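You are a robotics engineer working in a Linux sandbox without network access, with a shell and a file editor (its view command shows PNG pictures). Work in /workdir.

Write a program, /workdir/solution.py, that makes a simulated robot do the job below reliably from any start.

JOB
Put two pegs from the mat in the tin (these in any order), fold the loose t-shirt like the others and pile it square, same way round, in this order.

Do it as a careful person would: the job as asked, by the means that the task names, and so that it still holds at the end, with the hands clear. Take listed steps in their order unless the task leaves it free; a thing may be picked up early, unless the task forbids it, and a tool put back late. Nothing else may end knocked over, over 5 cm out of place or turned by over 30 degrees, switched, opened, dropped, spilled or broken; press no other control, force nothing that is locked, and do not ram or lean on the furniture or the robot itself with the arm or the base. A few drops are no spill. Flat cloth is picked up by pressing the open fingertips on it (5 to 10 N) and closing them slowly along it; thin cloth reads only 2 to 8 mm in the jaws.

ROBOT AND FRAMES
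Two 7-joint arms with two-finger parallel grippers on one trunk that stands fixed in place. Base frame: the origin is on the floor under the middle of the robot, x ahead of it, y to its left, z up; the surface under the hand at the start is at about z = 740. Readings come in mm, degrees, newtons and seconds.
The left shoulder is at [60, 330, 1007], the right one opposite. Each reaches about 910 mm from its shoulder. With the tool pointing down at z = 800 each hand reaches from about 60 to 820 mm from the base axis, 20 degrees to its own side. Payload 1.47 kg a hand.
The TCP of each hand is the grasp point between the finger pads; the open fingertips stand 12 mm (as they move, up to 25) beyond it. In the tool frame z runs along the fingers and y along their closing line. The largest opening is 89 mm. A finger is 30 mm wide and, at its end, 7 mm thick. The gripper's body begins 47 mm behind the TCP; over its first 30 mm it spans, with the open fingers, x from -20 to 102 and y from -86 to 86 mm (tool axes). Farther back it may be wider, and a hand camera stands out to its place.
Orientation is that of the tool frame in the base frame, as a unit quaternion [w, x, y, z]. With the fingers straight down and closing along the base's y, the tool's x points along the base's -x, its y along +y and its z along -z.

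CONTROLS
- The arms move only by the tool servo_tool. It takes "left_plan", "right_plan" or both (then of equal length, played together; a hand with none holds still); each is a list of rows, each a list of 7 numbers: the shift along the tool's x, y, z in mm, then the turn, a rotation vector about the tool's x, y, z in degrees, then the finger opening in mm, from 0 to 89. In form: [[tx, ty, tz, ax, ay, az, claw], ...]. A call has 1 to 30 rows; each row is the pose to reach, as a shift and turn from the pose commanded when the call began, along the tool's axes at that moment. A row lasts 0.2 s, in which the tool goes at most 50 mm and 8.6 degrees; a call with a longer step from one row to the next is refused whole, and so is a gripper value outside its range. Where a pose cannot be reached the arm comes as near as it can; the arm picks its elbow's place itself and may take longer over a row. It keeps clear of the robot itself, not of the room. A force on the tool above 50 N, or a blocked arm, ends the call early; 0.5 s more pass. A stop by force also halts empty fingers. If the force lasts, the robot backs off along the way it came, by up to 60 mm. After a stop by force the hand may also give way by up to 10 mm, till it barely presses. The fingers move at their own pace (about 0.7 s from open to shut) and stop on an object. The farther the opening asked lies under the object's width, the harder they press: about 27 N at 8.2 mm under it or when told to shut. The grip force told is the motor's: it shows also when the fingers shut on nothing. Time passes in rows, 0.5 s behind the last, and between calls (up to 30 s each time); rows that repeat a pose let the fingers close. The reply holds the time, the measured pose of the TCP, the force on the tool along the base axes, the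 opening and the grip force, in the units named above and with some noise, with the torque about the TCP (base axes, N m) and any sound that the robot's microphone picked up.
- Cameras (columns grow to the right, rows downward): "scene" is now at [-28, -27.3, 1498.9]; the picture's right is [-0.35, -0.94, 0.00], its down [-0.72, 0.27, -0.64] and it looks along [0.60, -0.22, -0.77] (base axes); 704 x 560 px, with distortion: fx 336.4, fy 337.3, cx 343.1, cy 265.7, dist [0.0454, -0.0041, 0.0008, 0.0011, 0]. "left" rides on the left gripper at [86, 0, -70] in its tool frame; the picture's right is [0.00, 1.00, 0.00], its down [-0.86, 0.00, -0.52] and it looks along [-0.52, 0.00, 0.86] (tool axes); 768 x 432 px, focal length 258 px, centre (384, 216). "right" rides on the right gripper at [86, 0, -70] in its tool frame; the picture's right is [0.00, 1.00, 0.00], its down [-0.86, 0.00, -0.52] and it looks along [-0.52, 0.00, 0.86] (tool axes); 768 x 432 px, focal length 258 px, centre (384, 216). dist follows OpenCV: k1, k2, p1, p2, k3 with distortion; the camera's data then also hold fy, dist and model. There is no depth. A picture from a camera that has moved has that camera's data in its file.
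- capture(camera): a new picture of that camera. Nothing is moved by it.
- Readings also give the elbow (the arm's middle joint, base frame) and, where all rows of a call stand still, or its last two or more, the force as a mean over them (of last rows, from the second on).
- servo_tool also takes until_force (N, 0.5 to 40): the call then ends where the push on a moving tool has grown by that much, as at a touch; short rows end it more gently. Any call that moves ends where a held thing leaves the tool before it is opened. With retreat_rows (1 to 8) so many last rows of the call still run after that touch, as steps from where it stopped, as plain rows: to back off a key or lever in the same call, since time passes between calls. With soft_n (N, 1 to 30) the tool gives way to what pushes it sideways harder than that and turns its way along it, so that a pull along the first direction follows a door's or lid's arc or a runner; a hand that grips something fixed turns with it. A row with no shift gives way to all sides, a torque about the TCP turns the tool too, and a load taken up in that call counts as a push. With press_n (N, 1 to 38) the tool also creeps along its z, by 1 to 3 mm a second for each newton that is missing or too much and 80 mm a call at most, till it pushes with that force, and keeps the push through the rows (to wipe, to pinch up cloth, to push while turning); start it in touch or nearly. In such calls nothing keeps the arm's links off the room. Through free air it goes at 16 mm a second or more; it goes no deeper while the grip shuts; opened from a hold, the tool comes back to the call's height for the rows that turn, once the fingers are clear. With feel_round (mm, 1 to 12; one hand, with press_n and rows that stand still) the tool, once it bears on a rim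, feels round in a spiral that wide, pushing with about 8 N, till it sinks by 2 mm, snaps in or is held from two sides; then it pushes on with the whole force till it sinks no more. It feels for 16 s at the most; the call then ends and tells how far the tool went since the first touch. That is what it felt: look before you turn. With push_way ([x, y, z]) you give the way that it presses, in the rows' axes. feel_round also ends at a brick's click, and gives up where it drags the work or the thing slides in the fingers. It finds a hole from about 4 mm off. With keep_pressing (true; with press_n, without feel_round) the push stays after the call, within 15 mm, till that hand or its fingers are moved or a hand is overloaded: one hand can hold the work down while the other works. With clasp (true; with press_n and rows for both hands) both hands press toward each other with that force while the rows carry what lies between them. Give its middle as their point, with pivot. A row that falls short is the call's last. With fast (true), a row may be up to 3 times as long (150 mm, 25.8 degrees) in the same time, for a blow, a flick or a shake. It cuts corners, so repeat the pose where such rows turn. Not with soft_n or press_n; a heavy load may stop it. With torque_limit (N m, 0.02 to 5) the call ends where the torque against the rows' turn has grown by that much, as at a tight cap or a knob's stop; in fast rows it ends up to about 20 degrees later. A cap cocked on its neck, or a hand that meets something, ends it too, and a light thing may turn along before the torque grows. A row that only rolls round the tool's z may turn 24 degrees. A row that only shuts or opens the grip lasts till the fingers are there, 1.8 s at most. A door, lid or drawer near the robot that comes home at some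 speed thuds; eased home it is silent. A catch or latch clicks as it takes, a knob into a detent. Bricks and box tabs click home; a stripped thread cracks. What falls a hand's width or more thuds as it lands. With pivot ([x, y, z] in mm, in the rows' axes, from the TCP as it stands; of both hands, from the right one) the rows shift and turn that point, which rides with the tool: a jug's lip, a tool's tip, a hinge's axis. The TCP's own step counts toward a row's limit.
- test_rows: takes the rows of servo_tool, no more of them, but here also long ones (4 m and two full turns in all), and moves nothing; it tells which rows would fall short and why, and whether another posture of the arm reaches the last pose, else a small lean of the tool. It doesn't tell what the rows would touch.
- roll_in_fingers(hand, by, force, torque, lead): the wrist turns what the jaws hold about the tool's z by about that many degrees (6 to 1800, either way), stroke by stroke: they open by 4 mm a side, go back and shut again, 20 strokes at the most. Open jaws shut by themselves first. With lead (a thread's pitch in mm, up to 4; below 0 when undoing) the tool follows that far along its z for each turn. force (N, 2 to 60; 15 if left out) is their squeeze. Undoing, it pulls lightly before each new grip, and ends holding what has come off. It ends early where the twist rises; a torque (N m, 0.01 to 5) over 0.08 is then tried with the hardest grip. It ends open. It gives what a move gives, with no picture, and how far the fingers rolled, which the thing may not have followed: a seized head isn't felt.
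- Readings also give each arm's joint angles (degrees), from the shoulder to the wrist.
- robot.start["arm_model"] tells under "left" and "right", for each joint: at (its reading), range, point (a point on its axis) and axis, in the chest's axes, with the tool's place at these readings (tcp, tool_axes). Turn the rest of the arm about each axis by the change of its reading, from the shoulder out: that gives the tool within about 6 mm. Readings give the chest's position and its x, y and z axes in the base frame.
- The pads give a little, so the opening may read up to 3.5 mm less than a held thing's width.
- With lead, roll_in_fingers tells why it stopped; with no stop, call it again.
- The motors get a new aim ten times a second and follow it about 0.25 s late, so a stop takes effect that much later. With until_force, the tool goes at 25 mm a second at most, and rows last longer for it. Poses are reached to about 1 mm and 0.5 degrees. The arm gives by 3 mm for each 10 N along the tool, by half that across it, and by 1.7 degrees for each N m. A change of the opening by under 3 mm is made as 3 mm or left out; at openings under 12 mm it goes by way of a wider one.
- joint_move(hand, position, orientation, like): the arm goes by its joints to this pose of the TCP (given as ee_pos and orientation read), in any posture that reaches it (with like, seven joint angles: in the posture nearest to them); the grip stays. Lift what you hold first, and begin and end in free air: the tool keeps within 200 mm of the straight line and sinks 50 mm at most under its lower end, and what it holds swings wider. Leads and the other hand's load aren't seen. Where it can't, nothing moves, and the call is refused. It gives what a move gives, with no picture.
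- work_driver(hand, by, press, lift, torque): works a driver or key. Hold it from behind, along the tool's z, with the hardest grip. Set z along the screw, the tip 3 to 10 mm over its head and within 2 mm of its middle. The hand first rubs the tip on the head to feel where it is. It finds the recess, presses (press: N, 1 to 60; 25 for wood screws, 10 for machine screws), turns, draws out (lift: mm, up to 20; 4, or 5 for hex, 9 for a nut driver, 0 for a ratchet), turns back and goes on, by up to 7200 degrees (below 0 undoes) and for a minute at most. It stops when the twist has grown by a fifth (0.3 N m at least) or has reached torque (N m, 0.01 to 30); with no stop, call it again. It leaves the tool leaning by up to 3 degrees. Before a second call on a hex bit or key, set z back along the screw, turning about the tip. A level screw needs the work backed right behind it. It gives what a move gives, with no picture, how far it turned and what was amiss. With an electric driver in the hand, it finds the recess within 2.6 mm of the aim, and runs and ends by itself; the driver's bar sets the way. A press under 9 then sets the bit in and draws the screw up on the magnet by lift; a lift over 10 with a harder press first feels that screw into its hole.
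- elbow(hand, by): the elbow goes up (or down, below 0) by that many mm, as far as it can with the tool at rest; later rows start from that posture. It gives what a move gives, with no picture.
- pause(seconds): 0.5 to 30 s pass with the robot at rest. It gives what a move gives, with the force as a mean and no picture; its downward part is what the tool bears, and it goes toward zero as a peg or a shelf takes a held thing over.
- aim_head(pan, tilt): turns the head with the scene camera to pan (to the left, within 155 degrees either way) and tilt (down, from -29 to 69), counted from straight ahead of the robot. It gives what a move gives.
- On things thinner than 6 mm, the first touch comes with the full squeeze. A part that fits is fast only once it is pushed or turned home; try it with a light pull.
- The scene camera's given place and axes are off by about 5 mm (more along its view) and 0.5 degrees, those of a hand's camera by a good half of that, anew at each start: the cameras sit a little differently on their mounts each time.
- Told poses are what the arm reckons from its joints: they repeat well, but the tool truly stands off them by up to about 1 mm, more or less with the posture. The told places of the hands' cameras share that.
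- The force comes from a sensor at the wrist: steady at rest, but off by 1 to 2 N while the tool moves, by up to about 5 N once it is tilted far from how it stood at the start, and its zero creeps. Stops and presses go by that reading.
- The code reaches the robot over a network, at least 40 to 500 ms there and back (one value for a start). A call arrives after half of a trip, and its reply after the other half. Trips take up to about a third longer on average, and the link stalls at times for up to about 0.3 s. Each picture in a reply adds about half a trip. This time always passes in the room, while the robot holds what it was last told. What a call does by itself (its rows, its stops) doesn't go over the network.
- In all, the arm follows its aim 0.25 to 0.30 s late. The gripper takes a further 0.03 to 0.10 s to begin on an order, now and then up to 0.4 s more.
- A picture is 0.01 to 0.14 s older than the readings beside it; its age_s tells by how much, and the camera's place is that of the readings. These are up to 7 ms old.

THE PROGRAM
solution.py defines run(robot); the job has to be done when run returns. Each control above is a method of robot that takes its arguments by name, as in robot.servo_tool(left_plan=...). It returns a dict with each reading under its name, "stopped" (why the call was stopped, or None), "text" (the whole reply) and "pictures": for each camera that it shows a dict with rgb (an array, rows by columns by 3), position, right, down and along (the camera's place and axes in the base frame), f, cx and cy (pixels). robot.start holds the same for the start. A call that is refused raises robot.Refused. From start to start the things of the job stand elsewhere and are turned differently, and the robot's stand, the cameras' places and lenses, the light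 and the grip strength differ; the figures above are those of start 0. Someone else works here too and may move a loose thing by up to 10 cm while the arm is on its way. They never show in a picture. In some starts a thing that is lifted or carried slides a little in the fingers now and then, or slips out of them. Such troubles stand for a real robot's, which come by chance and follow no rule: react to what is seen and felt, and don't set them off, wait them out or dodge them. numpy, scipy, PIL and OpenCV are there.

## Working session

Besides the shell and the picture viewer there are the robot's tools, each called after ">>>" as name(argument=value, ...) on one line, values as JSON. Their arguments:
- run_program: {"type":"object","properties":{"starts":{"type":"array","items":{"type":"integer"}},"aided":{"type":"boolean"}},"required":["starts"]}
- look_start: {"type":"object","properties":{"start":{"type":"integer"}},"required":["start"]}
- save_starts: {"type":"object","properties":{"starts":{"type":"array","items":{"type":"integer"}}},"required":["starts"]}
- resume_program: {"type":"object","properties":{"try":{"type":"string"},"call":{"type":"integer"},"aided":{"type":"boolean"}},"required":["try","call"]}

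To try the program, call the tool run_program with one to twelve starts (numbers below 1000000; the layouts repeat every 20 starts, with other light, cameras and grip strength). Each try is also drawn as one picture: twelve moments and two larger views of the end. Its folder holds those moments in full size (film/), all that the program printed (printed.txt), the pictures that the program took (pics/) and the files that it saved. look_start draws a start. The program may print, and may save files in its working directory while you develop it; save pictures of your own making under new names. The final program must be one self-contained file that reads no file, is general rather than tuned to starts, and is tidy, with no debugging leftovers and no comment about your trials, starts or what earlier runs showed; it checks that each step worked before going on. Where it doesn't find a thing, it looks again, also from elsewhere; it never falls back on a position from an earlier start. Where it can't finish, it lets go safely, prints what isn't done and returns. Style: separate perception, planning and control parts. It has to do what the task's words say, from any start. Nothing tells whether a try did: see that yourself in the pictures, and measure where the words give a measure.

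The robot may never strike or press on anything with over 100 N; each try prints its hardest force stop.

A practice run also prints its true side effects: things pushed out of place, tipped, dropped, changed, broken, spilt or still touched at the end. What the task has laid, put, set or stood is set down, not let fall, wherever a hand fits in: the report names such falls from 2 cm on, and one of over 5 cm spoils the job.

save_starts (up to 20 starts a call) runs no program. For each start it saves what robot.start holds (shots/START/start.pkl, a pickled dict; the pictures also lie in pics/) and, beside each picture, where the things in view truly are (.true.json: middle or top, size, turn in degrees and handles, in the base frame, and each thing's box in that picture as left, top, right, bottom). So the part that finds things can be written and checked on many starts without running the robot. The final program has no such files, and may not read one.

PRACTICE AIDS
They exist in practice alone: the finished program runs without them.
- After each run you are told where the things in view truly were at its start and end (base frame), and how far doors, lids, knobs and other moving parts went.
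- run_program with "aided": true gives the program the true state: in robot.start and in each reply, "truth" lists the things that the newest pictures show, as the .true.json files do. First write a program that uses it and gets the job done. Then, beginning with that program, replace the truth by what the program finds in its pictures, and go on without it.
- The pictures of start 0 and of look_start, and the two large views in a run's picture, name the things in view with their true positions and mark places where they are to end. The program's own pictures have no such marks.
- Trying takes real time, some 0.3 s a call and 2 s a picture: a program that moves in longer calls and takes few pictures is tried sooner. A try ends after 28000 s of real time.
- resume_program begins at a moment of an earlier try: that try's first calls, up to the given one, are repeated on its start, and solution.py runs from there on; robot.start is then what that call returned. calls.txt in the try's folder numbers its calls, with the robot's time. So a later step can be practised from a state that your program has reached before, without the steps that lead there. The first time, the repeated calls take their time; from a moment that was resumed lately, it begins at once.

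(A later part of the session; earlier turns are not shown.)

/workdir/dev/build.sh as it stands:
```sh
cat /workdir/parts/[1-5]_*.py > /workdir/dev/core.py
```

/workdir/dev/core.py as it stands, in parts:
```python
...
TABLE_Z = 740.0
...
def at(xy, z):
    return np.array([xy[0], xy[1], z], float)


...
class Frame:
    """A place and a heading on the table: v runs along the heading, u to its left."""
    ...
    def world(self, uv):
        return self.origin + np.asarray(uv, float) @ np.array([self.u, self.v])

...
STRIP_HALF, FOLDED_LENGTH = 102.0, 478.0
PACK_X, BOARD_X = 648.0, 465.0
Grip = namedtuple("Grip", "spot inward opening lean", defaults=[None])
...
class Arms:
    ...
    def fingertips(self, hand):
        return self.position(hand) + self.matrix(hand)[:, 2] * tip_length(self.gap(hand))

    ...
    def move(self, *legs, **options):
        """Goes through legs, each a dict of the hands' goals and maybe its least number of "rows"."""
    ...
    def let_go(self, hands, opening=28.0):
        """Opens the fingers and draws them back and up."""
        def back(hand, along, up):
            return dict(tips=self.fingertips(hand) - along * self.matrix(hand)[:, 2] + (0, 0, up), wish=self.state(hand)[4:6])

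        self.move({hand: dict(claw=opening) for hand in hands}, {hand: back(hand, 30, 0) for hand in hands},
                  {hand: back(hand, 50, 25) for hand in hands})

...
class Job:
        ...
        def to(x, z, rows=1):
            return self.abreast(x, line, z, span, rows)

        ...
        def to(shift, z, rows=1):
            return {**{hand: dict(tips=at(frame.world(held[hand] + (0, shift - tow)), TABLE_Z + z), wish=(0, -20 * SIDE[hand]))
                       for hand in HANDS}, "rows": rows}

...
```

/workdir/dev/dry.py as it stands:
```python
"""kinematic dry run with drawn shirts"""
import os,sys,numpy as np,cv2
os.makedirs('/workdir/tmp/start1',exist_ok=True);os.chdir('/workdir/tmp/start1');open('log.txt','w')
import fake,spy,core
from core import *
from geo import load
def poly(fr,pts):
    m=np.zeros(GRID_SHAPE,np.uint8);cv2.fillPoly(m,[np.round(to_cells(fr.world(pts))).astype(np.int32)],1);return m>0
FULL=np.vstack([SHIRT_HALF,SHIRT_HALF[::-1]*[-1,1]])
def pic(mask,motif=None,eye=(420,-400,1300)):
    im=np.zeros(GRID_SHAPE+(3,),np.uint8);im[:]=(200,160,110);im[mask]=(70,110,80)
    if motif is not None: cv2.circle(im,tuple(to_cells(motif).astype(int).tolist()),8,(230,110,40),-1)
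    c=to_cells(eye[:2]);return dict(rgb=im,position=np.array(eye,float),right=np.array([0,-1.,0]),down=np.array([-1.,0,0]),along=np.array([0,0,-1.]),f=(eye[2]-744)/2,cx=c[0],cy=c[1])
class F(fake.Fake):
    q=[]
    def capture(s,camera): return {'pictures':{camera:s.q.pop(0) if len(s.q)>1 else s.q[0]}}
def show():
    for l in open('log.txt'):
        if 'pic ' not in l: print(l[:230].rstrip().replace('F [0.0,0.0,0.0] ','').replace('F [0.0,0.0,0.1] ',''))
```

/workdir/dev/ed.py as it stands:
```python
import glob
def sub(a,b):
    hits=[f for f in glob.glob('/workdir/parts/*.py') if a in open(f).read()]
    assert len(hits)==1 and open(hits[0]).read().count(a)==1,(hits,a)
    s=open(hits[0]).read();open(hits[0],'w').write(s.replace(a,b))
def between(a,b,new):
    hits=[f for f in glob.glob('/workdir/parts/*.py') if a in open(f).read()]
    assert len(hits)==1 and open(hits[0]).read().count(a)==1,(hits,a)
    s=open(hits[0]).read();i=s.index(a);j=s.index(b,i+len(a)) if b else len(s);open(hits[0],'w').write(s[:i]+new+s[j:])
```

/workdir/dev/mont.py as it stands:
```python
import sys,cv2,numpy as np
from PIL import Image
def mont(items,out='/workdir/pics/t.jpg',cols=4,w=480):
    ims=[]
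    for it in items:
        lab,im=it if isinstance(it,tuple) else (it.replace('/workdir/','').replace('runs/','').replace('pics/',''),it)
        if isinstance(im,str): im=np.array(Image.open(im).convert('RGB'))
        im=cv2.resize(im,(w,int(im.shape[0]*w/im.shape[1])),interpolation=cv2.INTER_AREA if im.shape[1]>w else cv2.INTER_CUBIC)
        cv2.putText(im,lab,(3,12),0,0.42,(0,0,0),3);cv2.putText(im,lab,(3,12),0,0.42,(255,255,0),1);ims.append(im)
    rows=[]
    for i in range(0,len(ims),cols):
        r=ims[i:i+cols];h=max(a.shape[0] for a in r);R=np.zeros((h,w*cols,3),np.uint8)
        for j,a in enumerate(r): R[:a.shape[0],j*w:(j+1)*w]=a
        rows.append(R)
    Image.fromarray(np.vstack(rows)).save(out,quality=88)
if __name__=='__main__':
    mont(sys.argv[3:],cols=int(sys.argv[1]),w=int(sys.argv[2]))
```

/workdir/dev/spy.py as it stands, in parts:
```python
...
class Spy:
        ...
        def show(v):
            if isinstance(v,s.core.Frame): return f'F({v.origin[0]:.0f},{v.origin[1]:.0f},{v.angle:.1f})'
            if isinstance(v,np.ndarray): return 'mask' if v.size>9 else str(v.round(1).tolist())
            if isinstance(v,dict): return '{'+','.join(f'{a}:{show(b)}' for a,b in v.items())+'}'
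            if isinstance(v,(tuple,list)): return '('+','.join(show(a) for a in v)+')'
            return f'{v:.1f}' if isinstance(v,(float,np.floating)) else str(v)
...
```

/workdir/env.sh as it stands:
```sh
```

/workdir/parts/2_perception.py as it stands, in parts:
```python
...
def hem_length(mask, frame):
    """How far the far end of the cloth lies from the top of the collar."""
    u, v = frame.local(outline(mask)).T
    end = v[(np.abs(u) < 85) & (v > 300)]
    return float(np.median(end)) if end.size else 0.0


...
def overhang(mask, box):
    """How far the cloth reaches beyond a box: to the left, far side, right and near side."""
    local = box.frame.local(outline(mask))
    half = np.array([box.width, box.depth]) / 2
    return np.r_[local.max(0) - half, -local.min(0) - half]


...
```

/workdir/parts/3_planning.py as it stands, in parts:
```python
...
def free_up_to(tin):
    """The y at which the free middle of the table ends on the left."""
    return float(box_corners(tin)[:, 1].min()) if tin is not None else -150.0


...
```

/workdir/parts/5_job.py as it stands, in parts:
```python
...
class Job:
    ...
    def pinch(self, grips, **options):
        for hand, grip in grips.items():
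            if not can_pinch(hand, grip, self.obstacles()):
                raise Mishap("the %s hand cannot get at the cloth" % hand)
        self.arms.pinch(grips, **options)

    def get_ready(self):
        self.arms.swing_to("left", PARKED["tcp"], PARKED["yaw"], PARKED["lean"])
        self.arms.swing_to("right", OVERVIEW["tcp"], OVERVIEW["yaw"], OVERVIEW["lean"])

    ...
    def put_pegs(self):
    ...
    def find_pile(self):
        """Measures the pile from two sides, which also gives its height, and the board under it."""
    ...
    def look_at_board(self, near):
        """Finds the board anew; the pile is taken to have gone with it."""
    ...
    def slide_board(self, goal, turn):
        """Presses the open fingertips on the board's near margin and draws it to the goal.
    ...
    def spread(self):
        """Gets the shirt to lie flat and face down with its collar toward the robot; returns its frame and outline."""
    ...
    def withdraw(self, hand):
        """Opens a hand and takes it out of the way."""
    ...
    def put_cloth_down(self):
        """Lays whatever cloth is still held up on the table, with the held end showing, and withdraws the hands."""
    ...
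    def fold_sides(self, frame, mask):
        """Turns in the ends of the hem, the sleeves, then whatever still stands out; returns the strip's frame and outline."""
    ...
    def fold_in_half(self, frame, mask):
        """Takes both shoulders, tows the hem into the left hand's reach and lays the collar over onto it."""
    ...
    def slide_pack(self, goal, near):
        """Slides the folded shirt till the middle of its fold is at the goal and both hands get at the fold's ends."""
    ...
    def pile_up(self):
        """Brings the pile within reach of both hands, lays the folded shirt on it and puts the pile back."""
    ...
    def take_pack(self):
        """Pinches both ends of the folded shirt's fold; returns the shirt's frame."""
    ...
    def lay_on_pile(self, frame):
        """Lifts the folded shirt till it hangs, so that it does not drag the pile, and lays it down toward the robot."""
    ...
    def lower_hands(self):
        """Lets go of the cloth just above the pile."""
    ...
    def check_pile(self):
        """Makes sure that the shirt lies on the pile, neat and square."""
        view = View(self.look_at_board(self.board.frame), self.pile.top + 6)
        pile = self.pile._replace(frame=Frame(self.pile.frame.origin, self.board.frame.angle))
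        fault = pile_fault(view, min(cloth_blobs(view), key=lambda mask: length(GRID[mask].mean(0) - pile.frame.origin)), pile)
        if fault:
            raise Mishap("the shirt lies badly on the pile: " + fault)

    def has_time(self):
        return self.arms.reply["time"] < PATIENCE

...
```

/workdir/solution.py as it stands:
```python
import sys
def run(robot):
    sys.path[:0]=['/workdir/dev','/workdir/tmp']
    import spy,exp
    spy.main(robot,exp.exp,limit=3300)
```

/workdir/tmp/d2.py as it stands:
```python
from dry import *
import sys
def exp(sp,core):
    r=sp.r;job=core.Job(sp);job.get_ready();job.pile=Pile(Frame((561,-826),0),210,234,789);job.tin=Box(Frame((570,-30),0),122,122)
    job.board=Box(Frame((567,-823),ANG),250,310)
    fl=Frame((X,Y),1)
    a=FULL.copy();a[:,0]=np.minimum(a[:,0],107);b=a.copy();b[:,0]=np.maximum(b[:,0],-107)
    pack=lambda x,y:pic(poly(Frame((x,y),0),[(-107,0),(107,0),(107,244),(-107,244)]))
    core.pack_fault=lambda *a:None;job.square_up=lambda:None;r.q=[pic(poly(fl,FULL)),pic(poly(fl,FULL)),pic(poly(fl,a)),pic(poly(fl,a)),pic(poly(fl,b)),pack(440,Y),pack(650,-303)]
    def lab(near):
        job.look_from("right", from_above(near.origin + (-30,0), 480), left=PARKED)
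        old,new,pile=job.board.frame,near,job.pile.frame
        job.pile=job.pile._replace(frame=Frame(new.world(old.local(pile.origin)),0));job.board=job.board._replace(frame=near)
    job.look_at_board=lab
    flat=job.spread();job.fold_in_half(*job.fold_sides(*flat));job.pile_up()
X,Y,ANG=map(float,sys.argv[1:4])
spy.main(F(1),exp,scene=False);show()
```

View /workdir/pics/t.jpg

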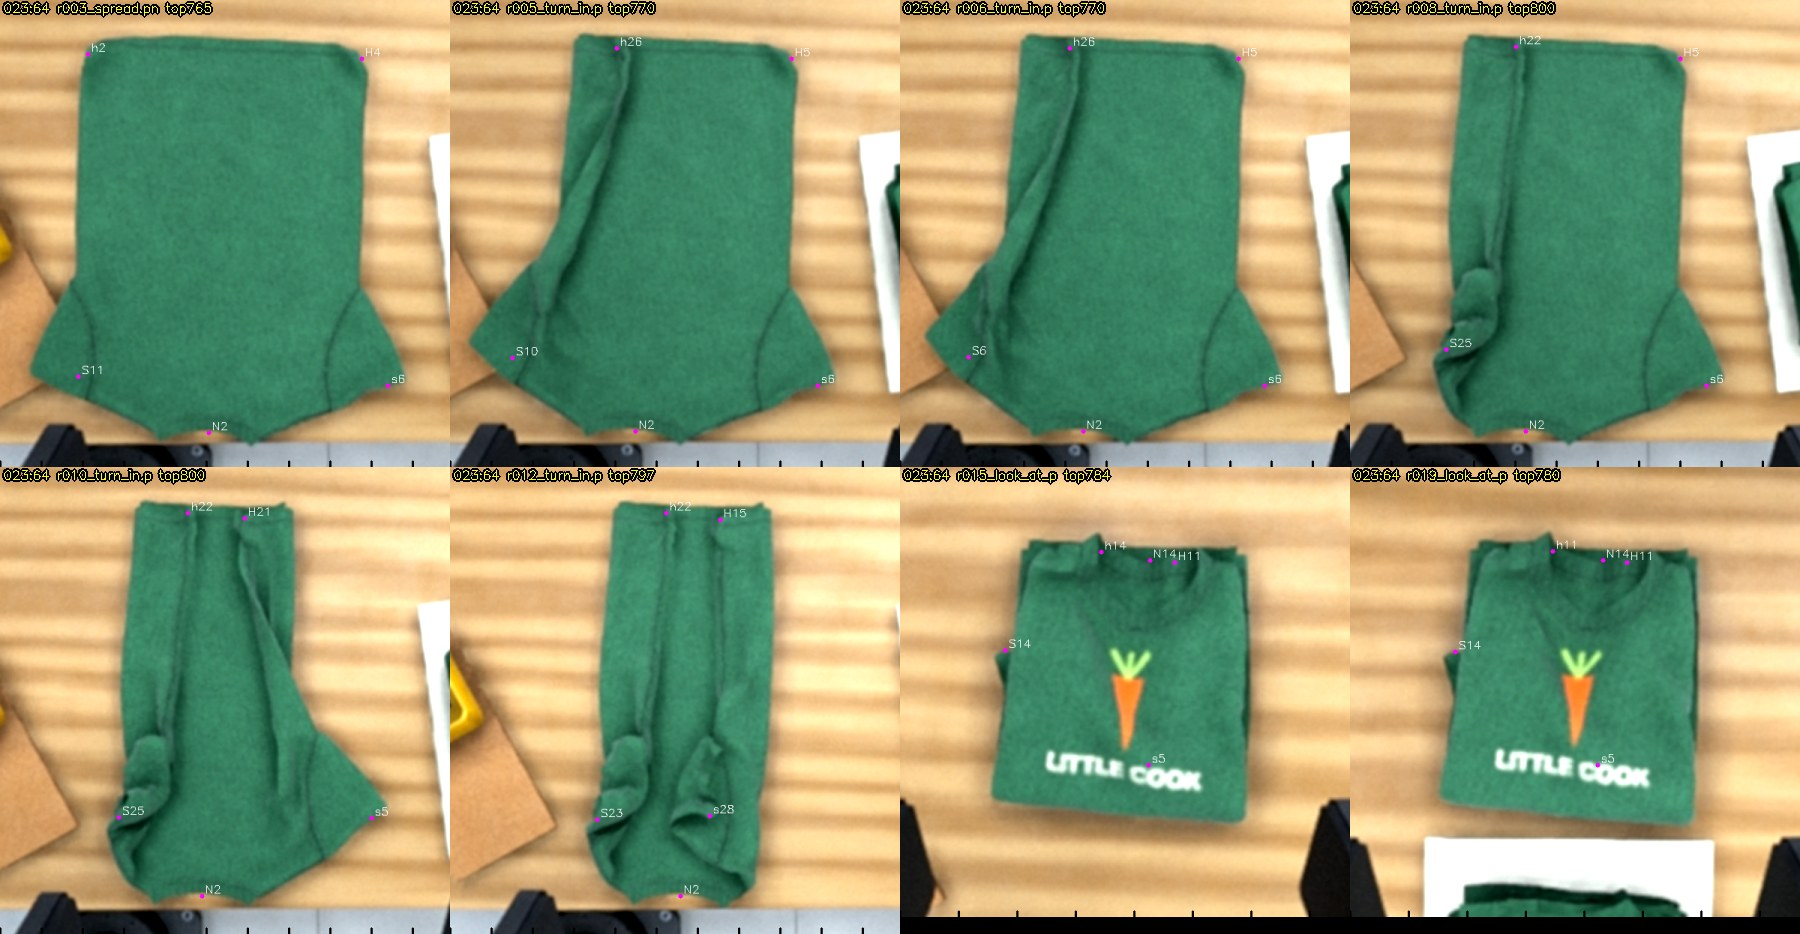

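```bash
cd /workdir; . ./env.sh; python3 - <<'E'
from ed import sub,between
sub('''# A last tug toward the collar tightens the side seam, which draws the cloth between the grips in.
SideFold = namedtuple("SideFold", "along inset crease tug")
''','''# A last tug toward the collar tightens the side seam, which draws the cloth between the grips in.
SideFold = namedtuple("SideFold", "along inset anchored crease tug")
''')
sub('''        self.pinch({"right": grip})
        u, v = frame''','''        self.pinch({"right": grip}, anchored=fold.anchored)
        u, v = frame''')
sub("SideFold(hem_length(mask, frame) - 56, 5, 99, 0), SideFold(163, 18, 94, 18)","SideFold(hem_length(mask, frame) - 54, 5, True, 100, 0), SideFold(155, 6, False, 99, 16)")
sub("SideFold(along, 7, 88, 0)","SideFold(along, 7, True, 88, 0)")
sub("if reach < STRIP_HALF + 16 + repairs:","if reach < STRIP_HALF + 13 + 2 * repairs:")
sub("STRIP_HALF, FOLDED_LENGTH = 102.0, 478.0","STRIP_HALF, FOLDED_LENGTH = 102.0, 478.0")
sub("max(hem_length(mask, frame), FOLDED_LENGTH) + 6 - 2","max(hem_length(mask, frame), FOLDED_LENGTH) - 4 - 2")
sub('''        pile, top = Frame(self.pile.frame.origin, self.board.frame.angle), self.pile.top
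''','''        pile, top = Frame(self.pile.frame.world((0, -BITE)), self.board.frame.angle), self.pile.top
''')
sub("LIFT = 180.0\nPATIENCE = 1000.0","LIFT, BITE = 180.0, 13.0\nLAST_START, LAST_SPREAD = 1000.0, 1350.0")
sub("        while self.has_time():\n            try:\n                view, mask","        while self.arms.time() < LAST_SPREAD:\n            try:\n                view, mask")
sub('''    def position(self, hand):''','''    def time(self):
        return self.reply["time"]

    def position(self, hand):''')
between('    def pile_up(self):','    def take_pack','''    def pile_up(self):
        """Brings the pile within reach of both hands, lays the folded shirt on it and puts the pile back."""
        line = min(free_up_to(self.tin) - 175, -325.0)
        self.slide_pack(np.array([PACK_X, line]), (560, line))
        self.look_at_board(self.board.frame)
        self.home = self.board.frame
        try:
            self.slide_board(Frame((BOARD_X, line), 0), 0)
            self.lay_on_pile(self.take_pack())
        except Mishap:
            self.lower_hands()
            raise
        finally:
            self.return_board()

    def return_board(self):
        """Slides the board back to where it was taken from."""
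        for _ in range(3):
            try:
                self.look_at_board(self.board.frame)
                self.slide_board(self.home, 180)
                self.home = None
                return
            except Mishap as mishap:
                print("Putting the board back again:", mishap)
                self.withdraw("right")

''')
sub('''                self.home = self.board.frame
                return True''','''                return True''')
sub("        self.home = None\n\n    def obstacles","        self.home = None\n        self.laid = False\n\n    def obstacles")
sub('''        arms.move(to(frame, 0, TABLE_Z + 50, 2, 10)''','''        self.laid = True
        arms.move(to(frame, 0, TABLE_Z + 50, 2, 10)''')
between('    def has_time(self):','','''    def clear_pile(self):
        """Lifts the shirt straight up off the pile, if it lies there, and puts it down on the table."""
        arms, pile = self.arms, self.pile
        for v in (-60, 0, 60):
            try:
                arms.pinch({"right": Grip(pile.frame.world((0, v)), pile.frame.u, 50.0)}, pile.top + 20, anchored=False)
                arms.move({"right": dict(tips=at(arms.fingertips("right"), pile.top + 430)), "rows": 12})
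                break
            except Mishap:
                arms.let_go(["right"], 50)
        self.put_cloth_down()
        self.laid = False

    # ---- the whole job

    def fold_and_pile(self):
        """Goes at the shirt till it lies well on the pile; returns None then, else what went wrong last."""
        fault = "there was no time for it"
        while self.home is None and self.arms.time() < LAST_START:
            try:
                if self.laid:
                    self.clear_pile()
                self.fold_in_half(*self.fold_sides(*self.spread()))
                self.pile_up()
                self.check_pile()
                return None
            except Mishap as mishap:
                fault = str(mishap)
                print("The shirt has to be done again:", fault)
                self.put_cloth_down()
        return fault

    def run(self):
        """Does the job; returns what is not done."""
        self.get_ready()
        self.put_pegs()
        fault = self.fold_and_pile() if self.find_pile() else "the pile was not found"
        undone = [] if self.put_pegs() else ["the pegs are not both in the tin"]
        if fault:
            undone.append("the shirt is not neatly on the pile, since " + fault)
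        if self.home is not None:
            undone.append("the board with the pile is not back in its place")
        return undone


def run(robot):
    job = Job(robot)
    try:
        undone = job.run()
    except Mishap as mishap:
        undone = ["the job was broken off, since %s" % mishap]
        job.put_cloth_down()
    print("Not done: %s." % "; ".join(undone) if undone else "Done.")
''')
E
sh dev/build.sh; cd tmp; python3 d2.py 290 -345 -20 | grep -iE "reach|error|Trace|PRINT|lay_on|END" | cut -c1-220 | tail -8
```

```text
[1|60.9|c43]   = left_reach 665.0
[1|121.5|c82] pile_up.lay_on_pile 14 l [517,-243,992] gap 3 q [55,40,-5,63,1,57,-18]; r [517,-417,992] gap 3 q [-15,-8,-3,126,21,55,81];
[1|124.8|c83] pile_up.lay_on_pile 13 l [344,-241,827] gap 3 q [74,30,-12,113,-25,10,19]; r [344,-420,827] gap 3 q [-25,-21,-8,167,48,37,38];
[1|126.1|c84] lay_on_pile.let_go 3 l [328,-224,892] gap 40.0 q [72,18,-7,117,-26,18,18]; r [327,-437,892] gap 40.0 q [-35,-34,-6,164,34,52,48];
[1|145.2|c93] END
```

```bash
cd /workdir; . ./env.sh; cat > tmp/exp.py <<'E'
import numpy as np
def exp(spy,core):
    real=core.pack_fault
    def fault(view,mask,pack,pile):
        spy.log('  FAULT',real(view,mask,pack,pile),spy.show(pack),core.overhang(mask,pack).round())
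    core.pack_fault=fault
    real2=core.pile_fault
    def fault2(view,mask,pile):
        spy.log('  PILE',real2(view,mask,pile),spy.show(pile),core.overhang(mask,pile).round(),spy.truth)
    core.pile_fault=fault2
    core.run(spy)
E
sed -i 's/limit=3300/limit=3600/' solution.py
```

```text
(no output)
```

>>> run_program(starts=[82,89,93,98], aided=true)

```text
start 82: the program ran to its end; ended at 813 s after 505 calls; force stops 0; side effects: none; picture: runs/024_start82/film.png
truly, at the start (base frame, mm): peg middle [456.0, -112.0, 756.0], turned -98.0 degrees; tin top [626.0, -103.0, 752.0], turned -87.0 degrees; peg middle [516.0, -109.0, 756.0], turned -73.0 degrees; green t-shirt middle [524.0, -365.0, 775.0], its own corners (two of the hem, then the upper outer ends) [[443.0, -360.0, 742.0], [519.0, -342.0, 741.0], [541.0, -463.0, 741.0], [463.0, -292.0, 743.0]], the middle of its top edge [615.0, -418.0, 741.0], 17% lying open; mat middle [556.0, -107.0, 744.0], turned -87.0 degrees; tin middle [626.0, -103.0, 768.0], turned -87.0 degrees
truly, at the end (base frame, mm): peg middle [648.0, -96.0, 760.0], turned -88.0 degrees; tin top [632.0, -102.0, 752.0], turned -88.0 degrees; peg middle [610.0, -98.0, 760.0], turned -89.0 degrees; green t-shirt middle [438.0, -420.0, 747.0], its own corners (two of the hem, then the upper outer ends) [[464.0, -515.0, 744.0], [383.0, -610.0, 742.0], [664.0, -534.0, 743.0], [309.0, -151.0, 751.0]], the middle of its top edge [570.0, -266.0, 744.0], 66% lying open; mat middle [562.0, -104.0, 744.0], turned -88.0 degrees; tin middle [632.0, -102.0, 768.0], turned -88.0 degrees
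         ~~~~~~~^^^^^^^^^^^^^
  File "/workdir/dev/spy.py", line 26, in servo_tool
    if time.time()-s.t0>s.limit: raise TimeoutError
                                 ^^^^^^^^^^^^^^^^^^
TimeoutError

start 89: the program ran to its end; ended at 455 s after 204 calls; force stops 0; side effects: te tee is still touched; picture: runs/024_start89/film.png
truly, at the start (base frame, mm): peg middle [482.0, -57.0, 756.0], turned -95.0 degrees; tin top [586.0, -92.0, 752.0], turned -109.0 degrees; peg middle [425.0, -37.0, 756.0], turned -120.0 degrees; green t-shirt middle [506.0, -385.0, 775.0], its own corners (two of the hem, then the upper outer ends) [[587.0, -389.0, 742.0], [511.0, -408.0, 741.0], [490.0, -287.0, 741.0], [567.0, -458.0, 743.0]], the middle of its top edge [415.0, -332.0, 741.0], 17% lying open; mat middle [520.0, -69.0, 744.0], turned -109.0 degrees; tin middle [586.0, -92.0, 768.0], turned -109.0 degrees; folded green t-shirt middle [488.0, -767.0, 779.0], turned -95.0 degrees; folded green t-shirt middle [497.0, -768.0, 758.0], turned -97.0 degrees; cream linen board middle [493.0, -765.0, 744.0], turned -96.0 degrees
truly, at the end (base frame, mm): peg middle [607.0, -93.0, 760.0], turned -109.0 degrees; tin top [586.0, -92.0, 752.0], turned -109.0 degrees; peg middle [571.0, -81.0, 760.0], turned -109.0 degrees; green t-shirt middle [434.0, -222.0, 1046.0], its own corners (two of the hem, then the upper outer ends) [[461.0, -153.0, 800.0], [392.0, -192.0, 836.0], [391.0, -271.0, 1075.0], [484.0, -298.0, 990.0]], the middle of its top edge [422.0, -238.0, 1242.0], 10% lying open; mat middle [520.0, -69.0, 744.0], turned -109.0 degrees; tin middle [586.0, -92.0, 768.0], turned -109.0 degrees
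         ~~~~~~~^^^^^^^^^^^^^
  File "/workdir/dev/spy.py", line 26, in servo_tool
    if time.time()-s.t0>s.limit: raise TimeoutError
                                 ^^^^^^^^^^^^^^^^^^
TimeoutError

start 93: the program ran to its end; ended at 469 s after 238 calls; force stops 0; side effects: none; picture: runs/024_start93/film.png
truly, at the start (base frame, mm): peg middle [421.0, -114.0, 756.0], turned -100.0 degrees; tin top [591.0, -110.0, 752.0], turned -89.0 degrees; peg middle [481.0, -112.0, 756.0], turned -75.0 degrees; green t-shirt middle [506.0, -385.0, 775.0], its own corners (two of the hem, then the upper outer ends) [[587.0, -390.0, 742.0], [511.0, -408.0, 741.0], [489.0, -287.0, 741.0], [567.0, -458.0, 743.0]], the middle of its top edge [415.0, -332.0, 741.0], 17% lying open; mat middle [521.0, -111.0, 744.0], turned -89.0 degrees; tin middle [591.0, -110.0, 768.0], turned -89.0 degrees; folded green t-shirt middle [565.0, -768.0, 779.0], turned -90.0 degrees
truly, at the end (base frame, mm): peg middle [617.0, -81.0, 760.0], turned -79.0 degrees; tin top [598.0, -90.0, 752.0], turned -82.0 degrees; peg middle [579.0, -86.0, 760.0], turned -80.0 degrees; green t-shirt middle [559.0, -766.0, 801.0], its own corners (two of the hem, then the upper outer ends) [[673.0, -713.0, 798.0], [689.0, -804.0, 803.0], [529.0, -777.0, 803.0], [577.0, -751.0, 800.0]], the middle of its top edge [665.0, -781.0, 799.0], 30% lying open; mat middle [531.0, -110.0, 744.0], turned -88.0 degrees; tin middle [598.0, -90.0, 768.0], turned -82.0 degrees; folded green t-shirt middle [570.0, -775.0, 779.0], turned -88.0 degrees; folded green t-shirt middle [579.0, -770.0, 758.0], turned -91.0 degrees; cream linen board middle [575.0, -773.0, 744.0], turned -89.0 degrees

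start 98: the program ran to its end; ended at 305 s after 160 calls; force stops 0; side effects: none; picture: runs/024_start98/film.png
truly, at the start (base frame, mm): peg middle [450.0, -55.0, 756.0], turned -80.0 degrees; tin top [560.0, -63.0, 752.0], turned -94.0 degrees; peg middle [390.0, -51.0, 756.0], turned -105.0 degrees; green t-shirt middle [506.0, -385.0, 775.0], its own corners (two of the hem, then the upper outer ends) [[587.0, -390.0, 742.0], [511.0, -408.0, 741.0], [489.0, -287.0, 741.0], [567.0, -458.0, 743.0]], the middle of its top edge [415.0, -332.0, 741.0], 17% lying open; mat middle [490.0, -58.0, 744.0], turned -94.0 degrees; tin middle [560.0, -63.0, 768.0], turned -94.0 degrees
truly, at the end (base frame, mm): peg middle [584.0, -60.0, 760.0], turned -96.0 degrees; tin top [562.0, -60.0, 752.0], turned -96.0 degrees; peg middle [545.0, -56.0, 760.0], turned -95.0 degrees; green t-shirt middle [462.0, -755.0, 801.0], its own corners (two of the hem, then the upper outer ends) [[587.0, -705.0, 800.0], [576.0, -790.0, 799.0], [433.0, -783.0, 796.0], [484.0, -731.0, 797.0]], the middle of its top edge [568.0, -758.0, 796.0], 31% lying open; mat middle [492.0, -52.0, 744.0], turned -96.0 degrees; tin middle [562.0, -60.0, 768.0], turned -96.0 degrees; folded green t-shirt middle [467.0, -760.0, 779.0], turned -89.0 degrees; folded green t-shirt middle [476.0, -756.0, 758.0], turned -92.0 degrees; cream linen board middle [473.0, -757.0, 744.0], turned -91.0 degrees
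```

```bash
cd /workdir; . ./env.sh; for s in 82 89 93 98; do echo == $s; grep -E "FAULT|PILE|PRINT|widest" runs/024_start$s/log.txt | cut -c1-330 | awk '{k=$0; sub(/^\[[^]]*\]/,"",k); if(k!=p)print; p=k}' | head -14; done; python3 dev/strip.py 024 82,89,93 '^r.*(spread)' 10 190 pad
```

```text
== 82
[1174|142.8|c76] PRINT Spreading the shirt again: a pose was out of reach
[2309|261.0|c140] PRINT Spreading the shirt again: the right hand caught no cloth
[2561|299.0|c159] PRINT Spreading the shirt again: a pose was out of reach
== 89
[1347|160.4|c76] PRINT Spreading the shirt again: a pose was out of reach
== 93
[1175|144.4|c76] PRINT Spreading the shirt again: a pose was out of reach
[2589|323.1|c163]   = widest_place (1.0,245.3,112.4)
[2650|342.9|c173] PRINT Taking the shoulders again: the right hand caught no cloth
[2807|371.2|c188]   FAULT None (F(578,-366,-1.0),220.7,235.0) [4. 4. 6. 3.]
[2864|381.7|c194]   FAULT None (F(761,-348,0.0),220.4,234.7) [2. 4. 6. 2.]
[2900|402.3|c205]   FAULT None (F(762,-349,-1.0),220.6,234.3) [3. 5. 4. 1.]
[3184|465.8|c236]   PILE it hangs over the pile's edge (F(569,-775,0.4),205.5,228.3,787.5) [34. 20.  8.  8.] {'name': 'green t-shirt', 'centre': [559.0, -766.0, 801.0], 'corners': [[451.0, -663.0, 802.0], [460.0, -885.0, 794.0], [701.0, -854.0, 802.0], [677.0, -652.0, 782.0]], 'top_z': 822.0, 'own_corners': [[673.0, -713.0, 798.
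[3189|468.3|c238] PRINT Done.
== 98
[1463|187.1|c99]   = widest_place (-1.0,269.4,112.4)
[1725|209.6|c110]   FAULT None (F(600,-337,-1.0),220.3,235.3) [7. 2. 5. 2.]
[1825|221.1|c116]   FAULT None (F(763,-329,-1.0),219.5,237.3) [7. 1. 5. 2.]
[1873|243.4|c129]   FAULT None (F(762,-327,0.0),218.4,236.7) [8. 2. 6. 2.]
[2220|301.8|c158]   PILE None (F(467,-754,-0.4),204.1,226.4,787.1) [27. 20. 18.  7.] {'name': 'green t-shirt', 'centre': [462.0, -755.0, 801.0], 'corners': [[363.0, -641.0, 793.0], [354.0, -875.0, 795.0], [589.0, -853.0, 796.0], [590.0, -646.0, 787.0]], 'top_z': 825.0, 'own_corners': [[587.0, -705.0, 800.0], [576.0, -790.0, 799.
[2223|304.5|c160] PRINT Done.
```

View /workdir/pics/t.jpg

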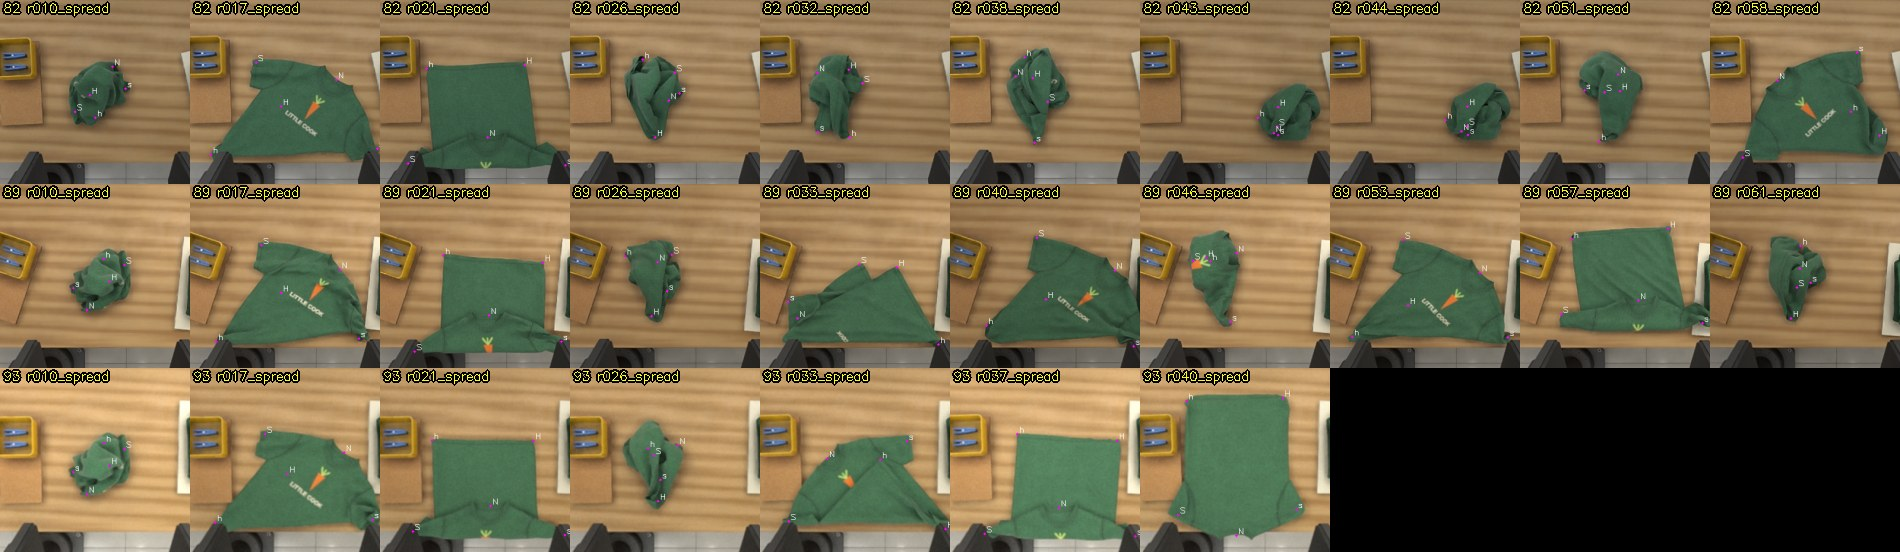

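```bash
cd /workdir; wc -l parts/*.py; ls runs | tail -20
```

```text
  118 parts/1_geometry.py
  391 parts/2_perception.py
  219 parts/3_planning.py
  166 parts/4_control.py
  579 parts/5_job.py
 1473 total
017_start46
017_start48
017_start49
017_start50
017_start53
017_start56
017_start59
018_start61
018_start64
018_start67
018_start72
019_start64
020_start64
021_start64
022_start64
023_start64
024_start82
024_start89
024_start93
024_start98
```

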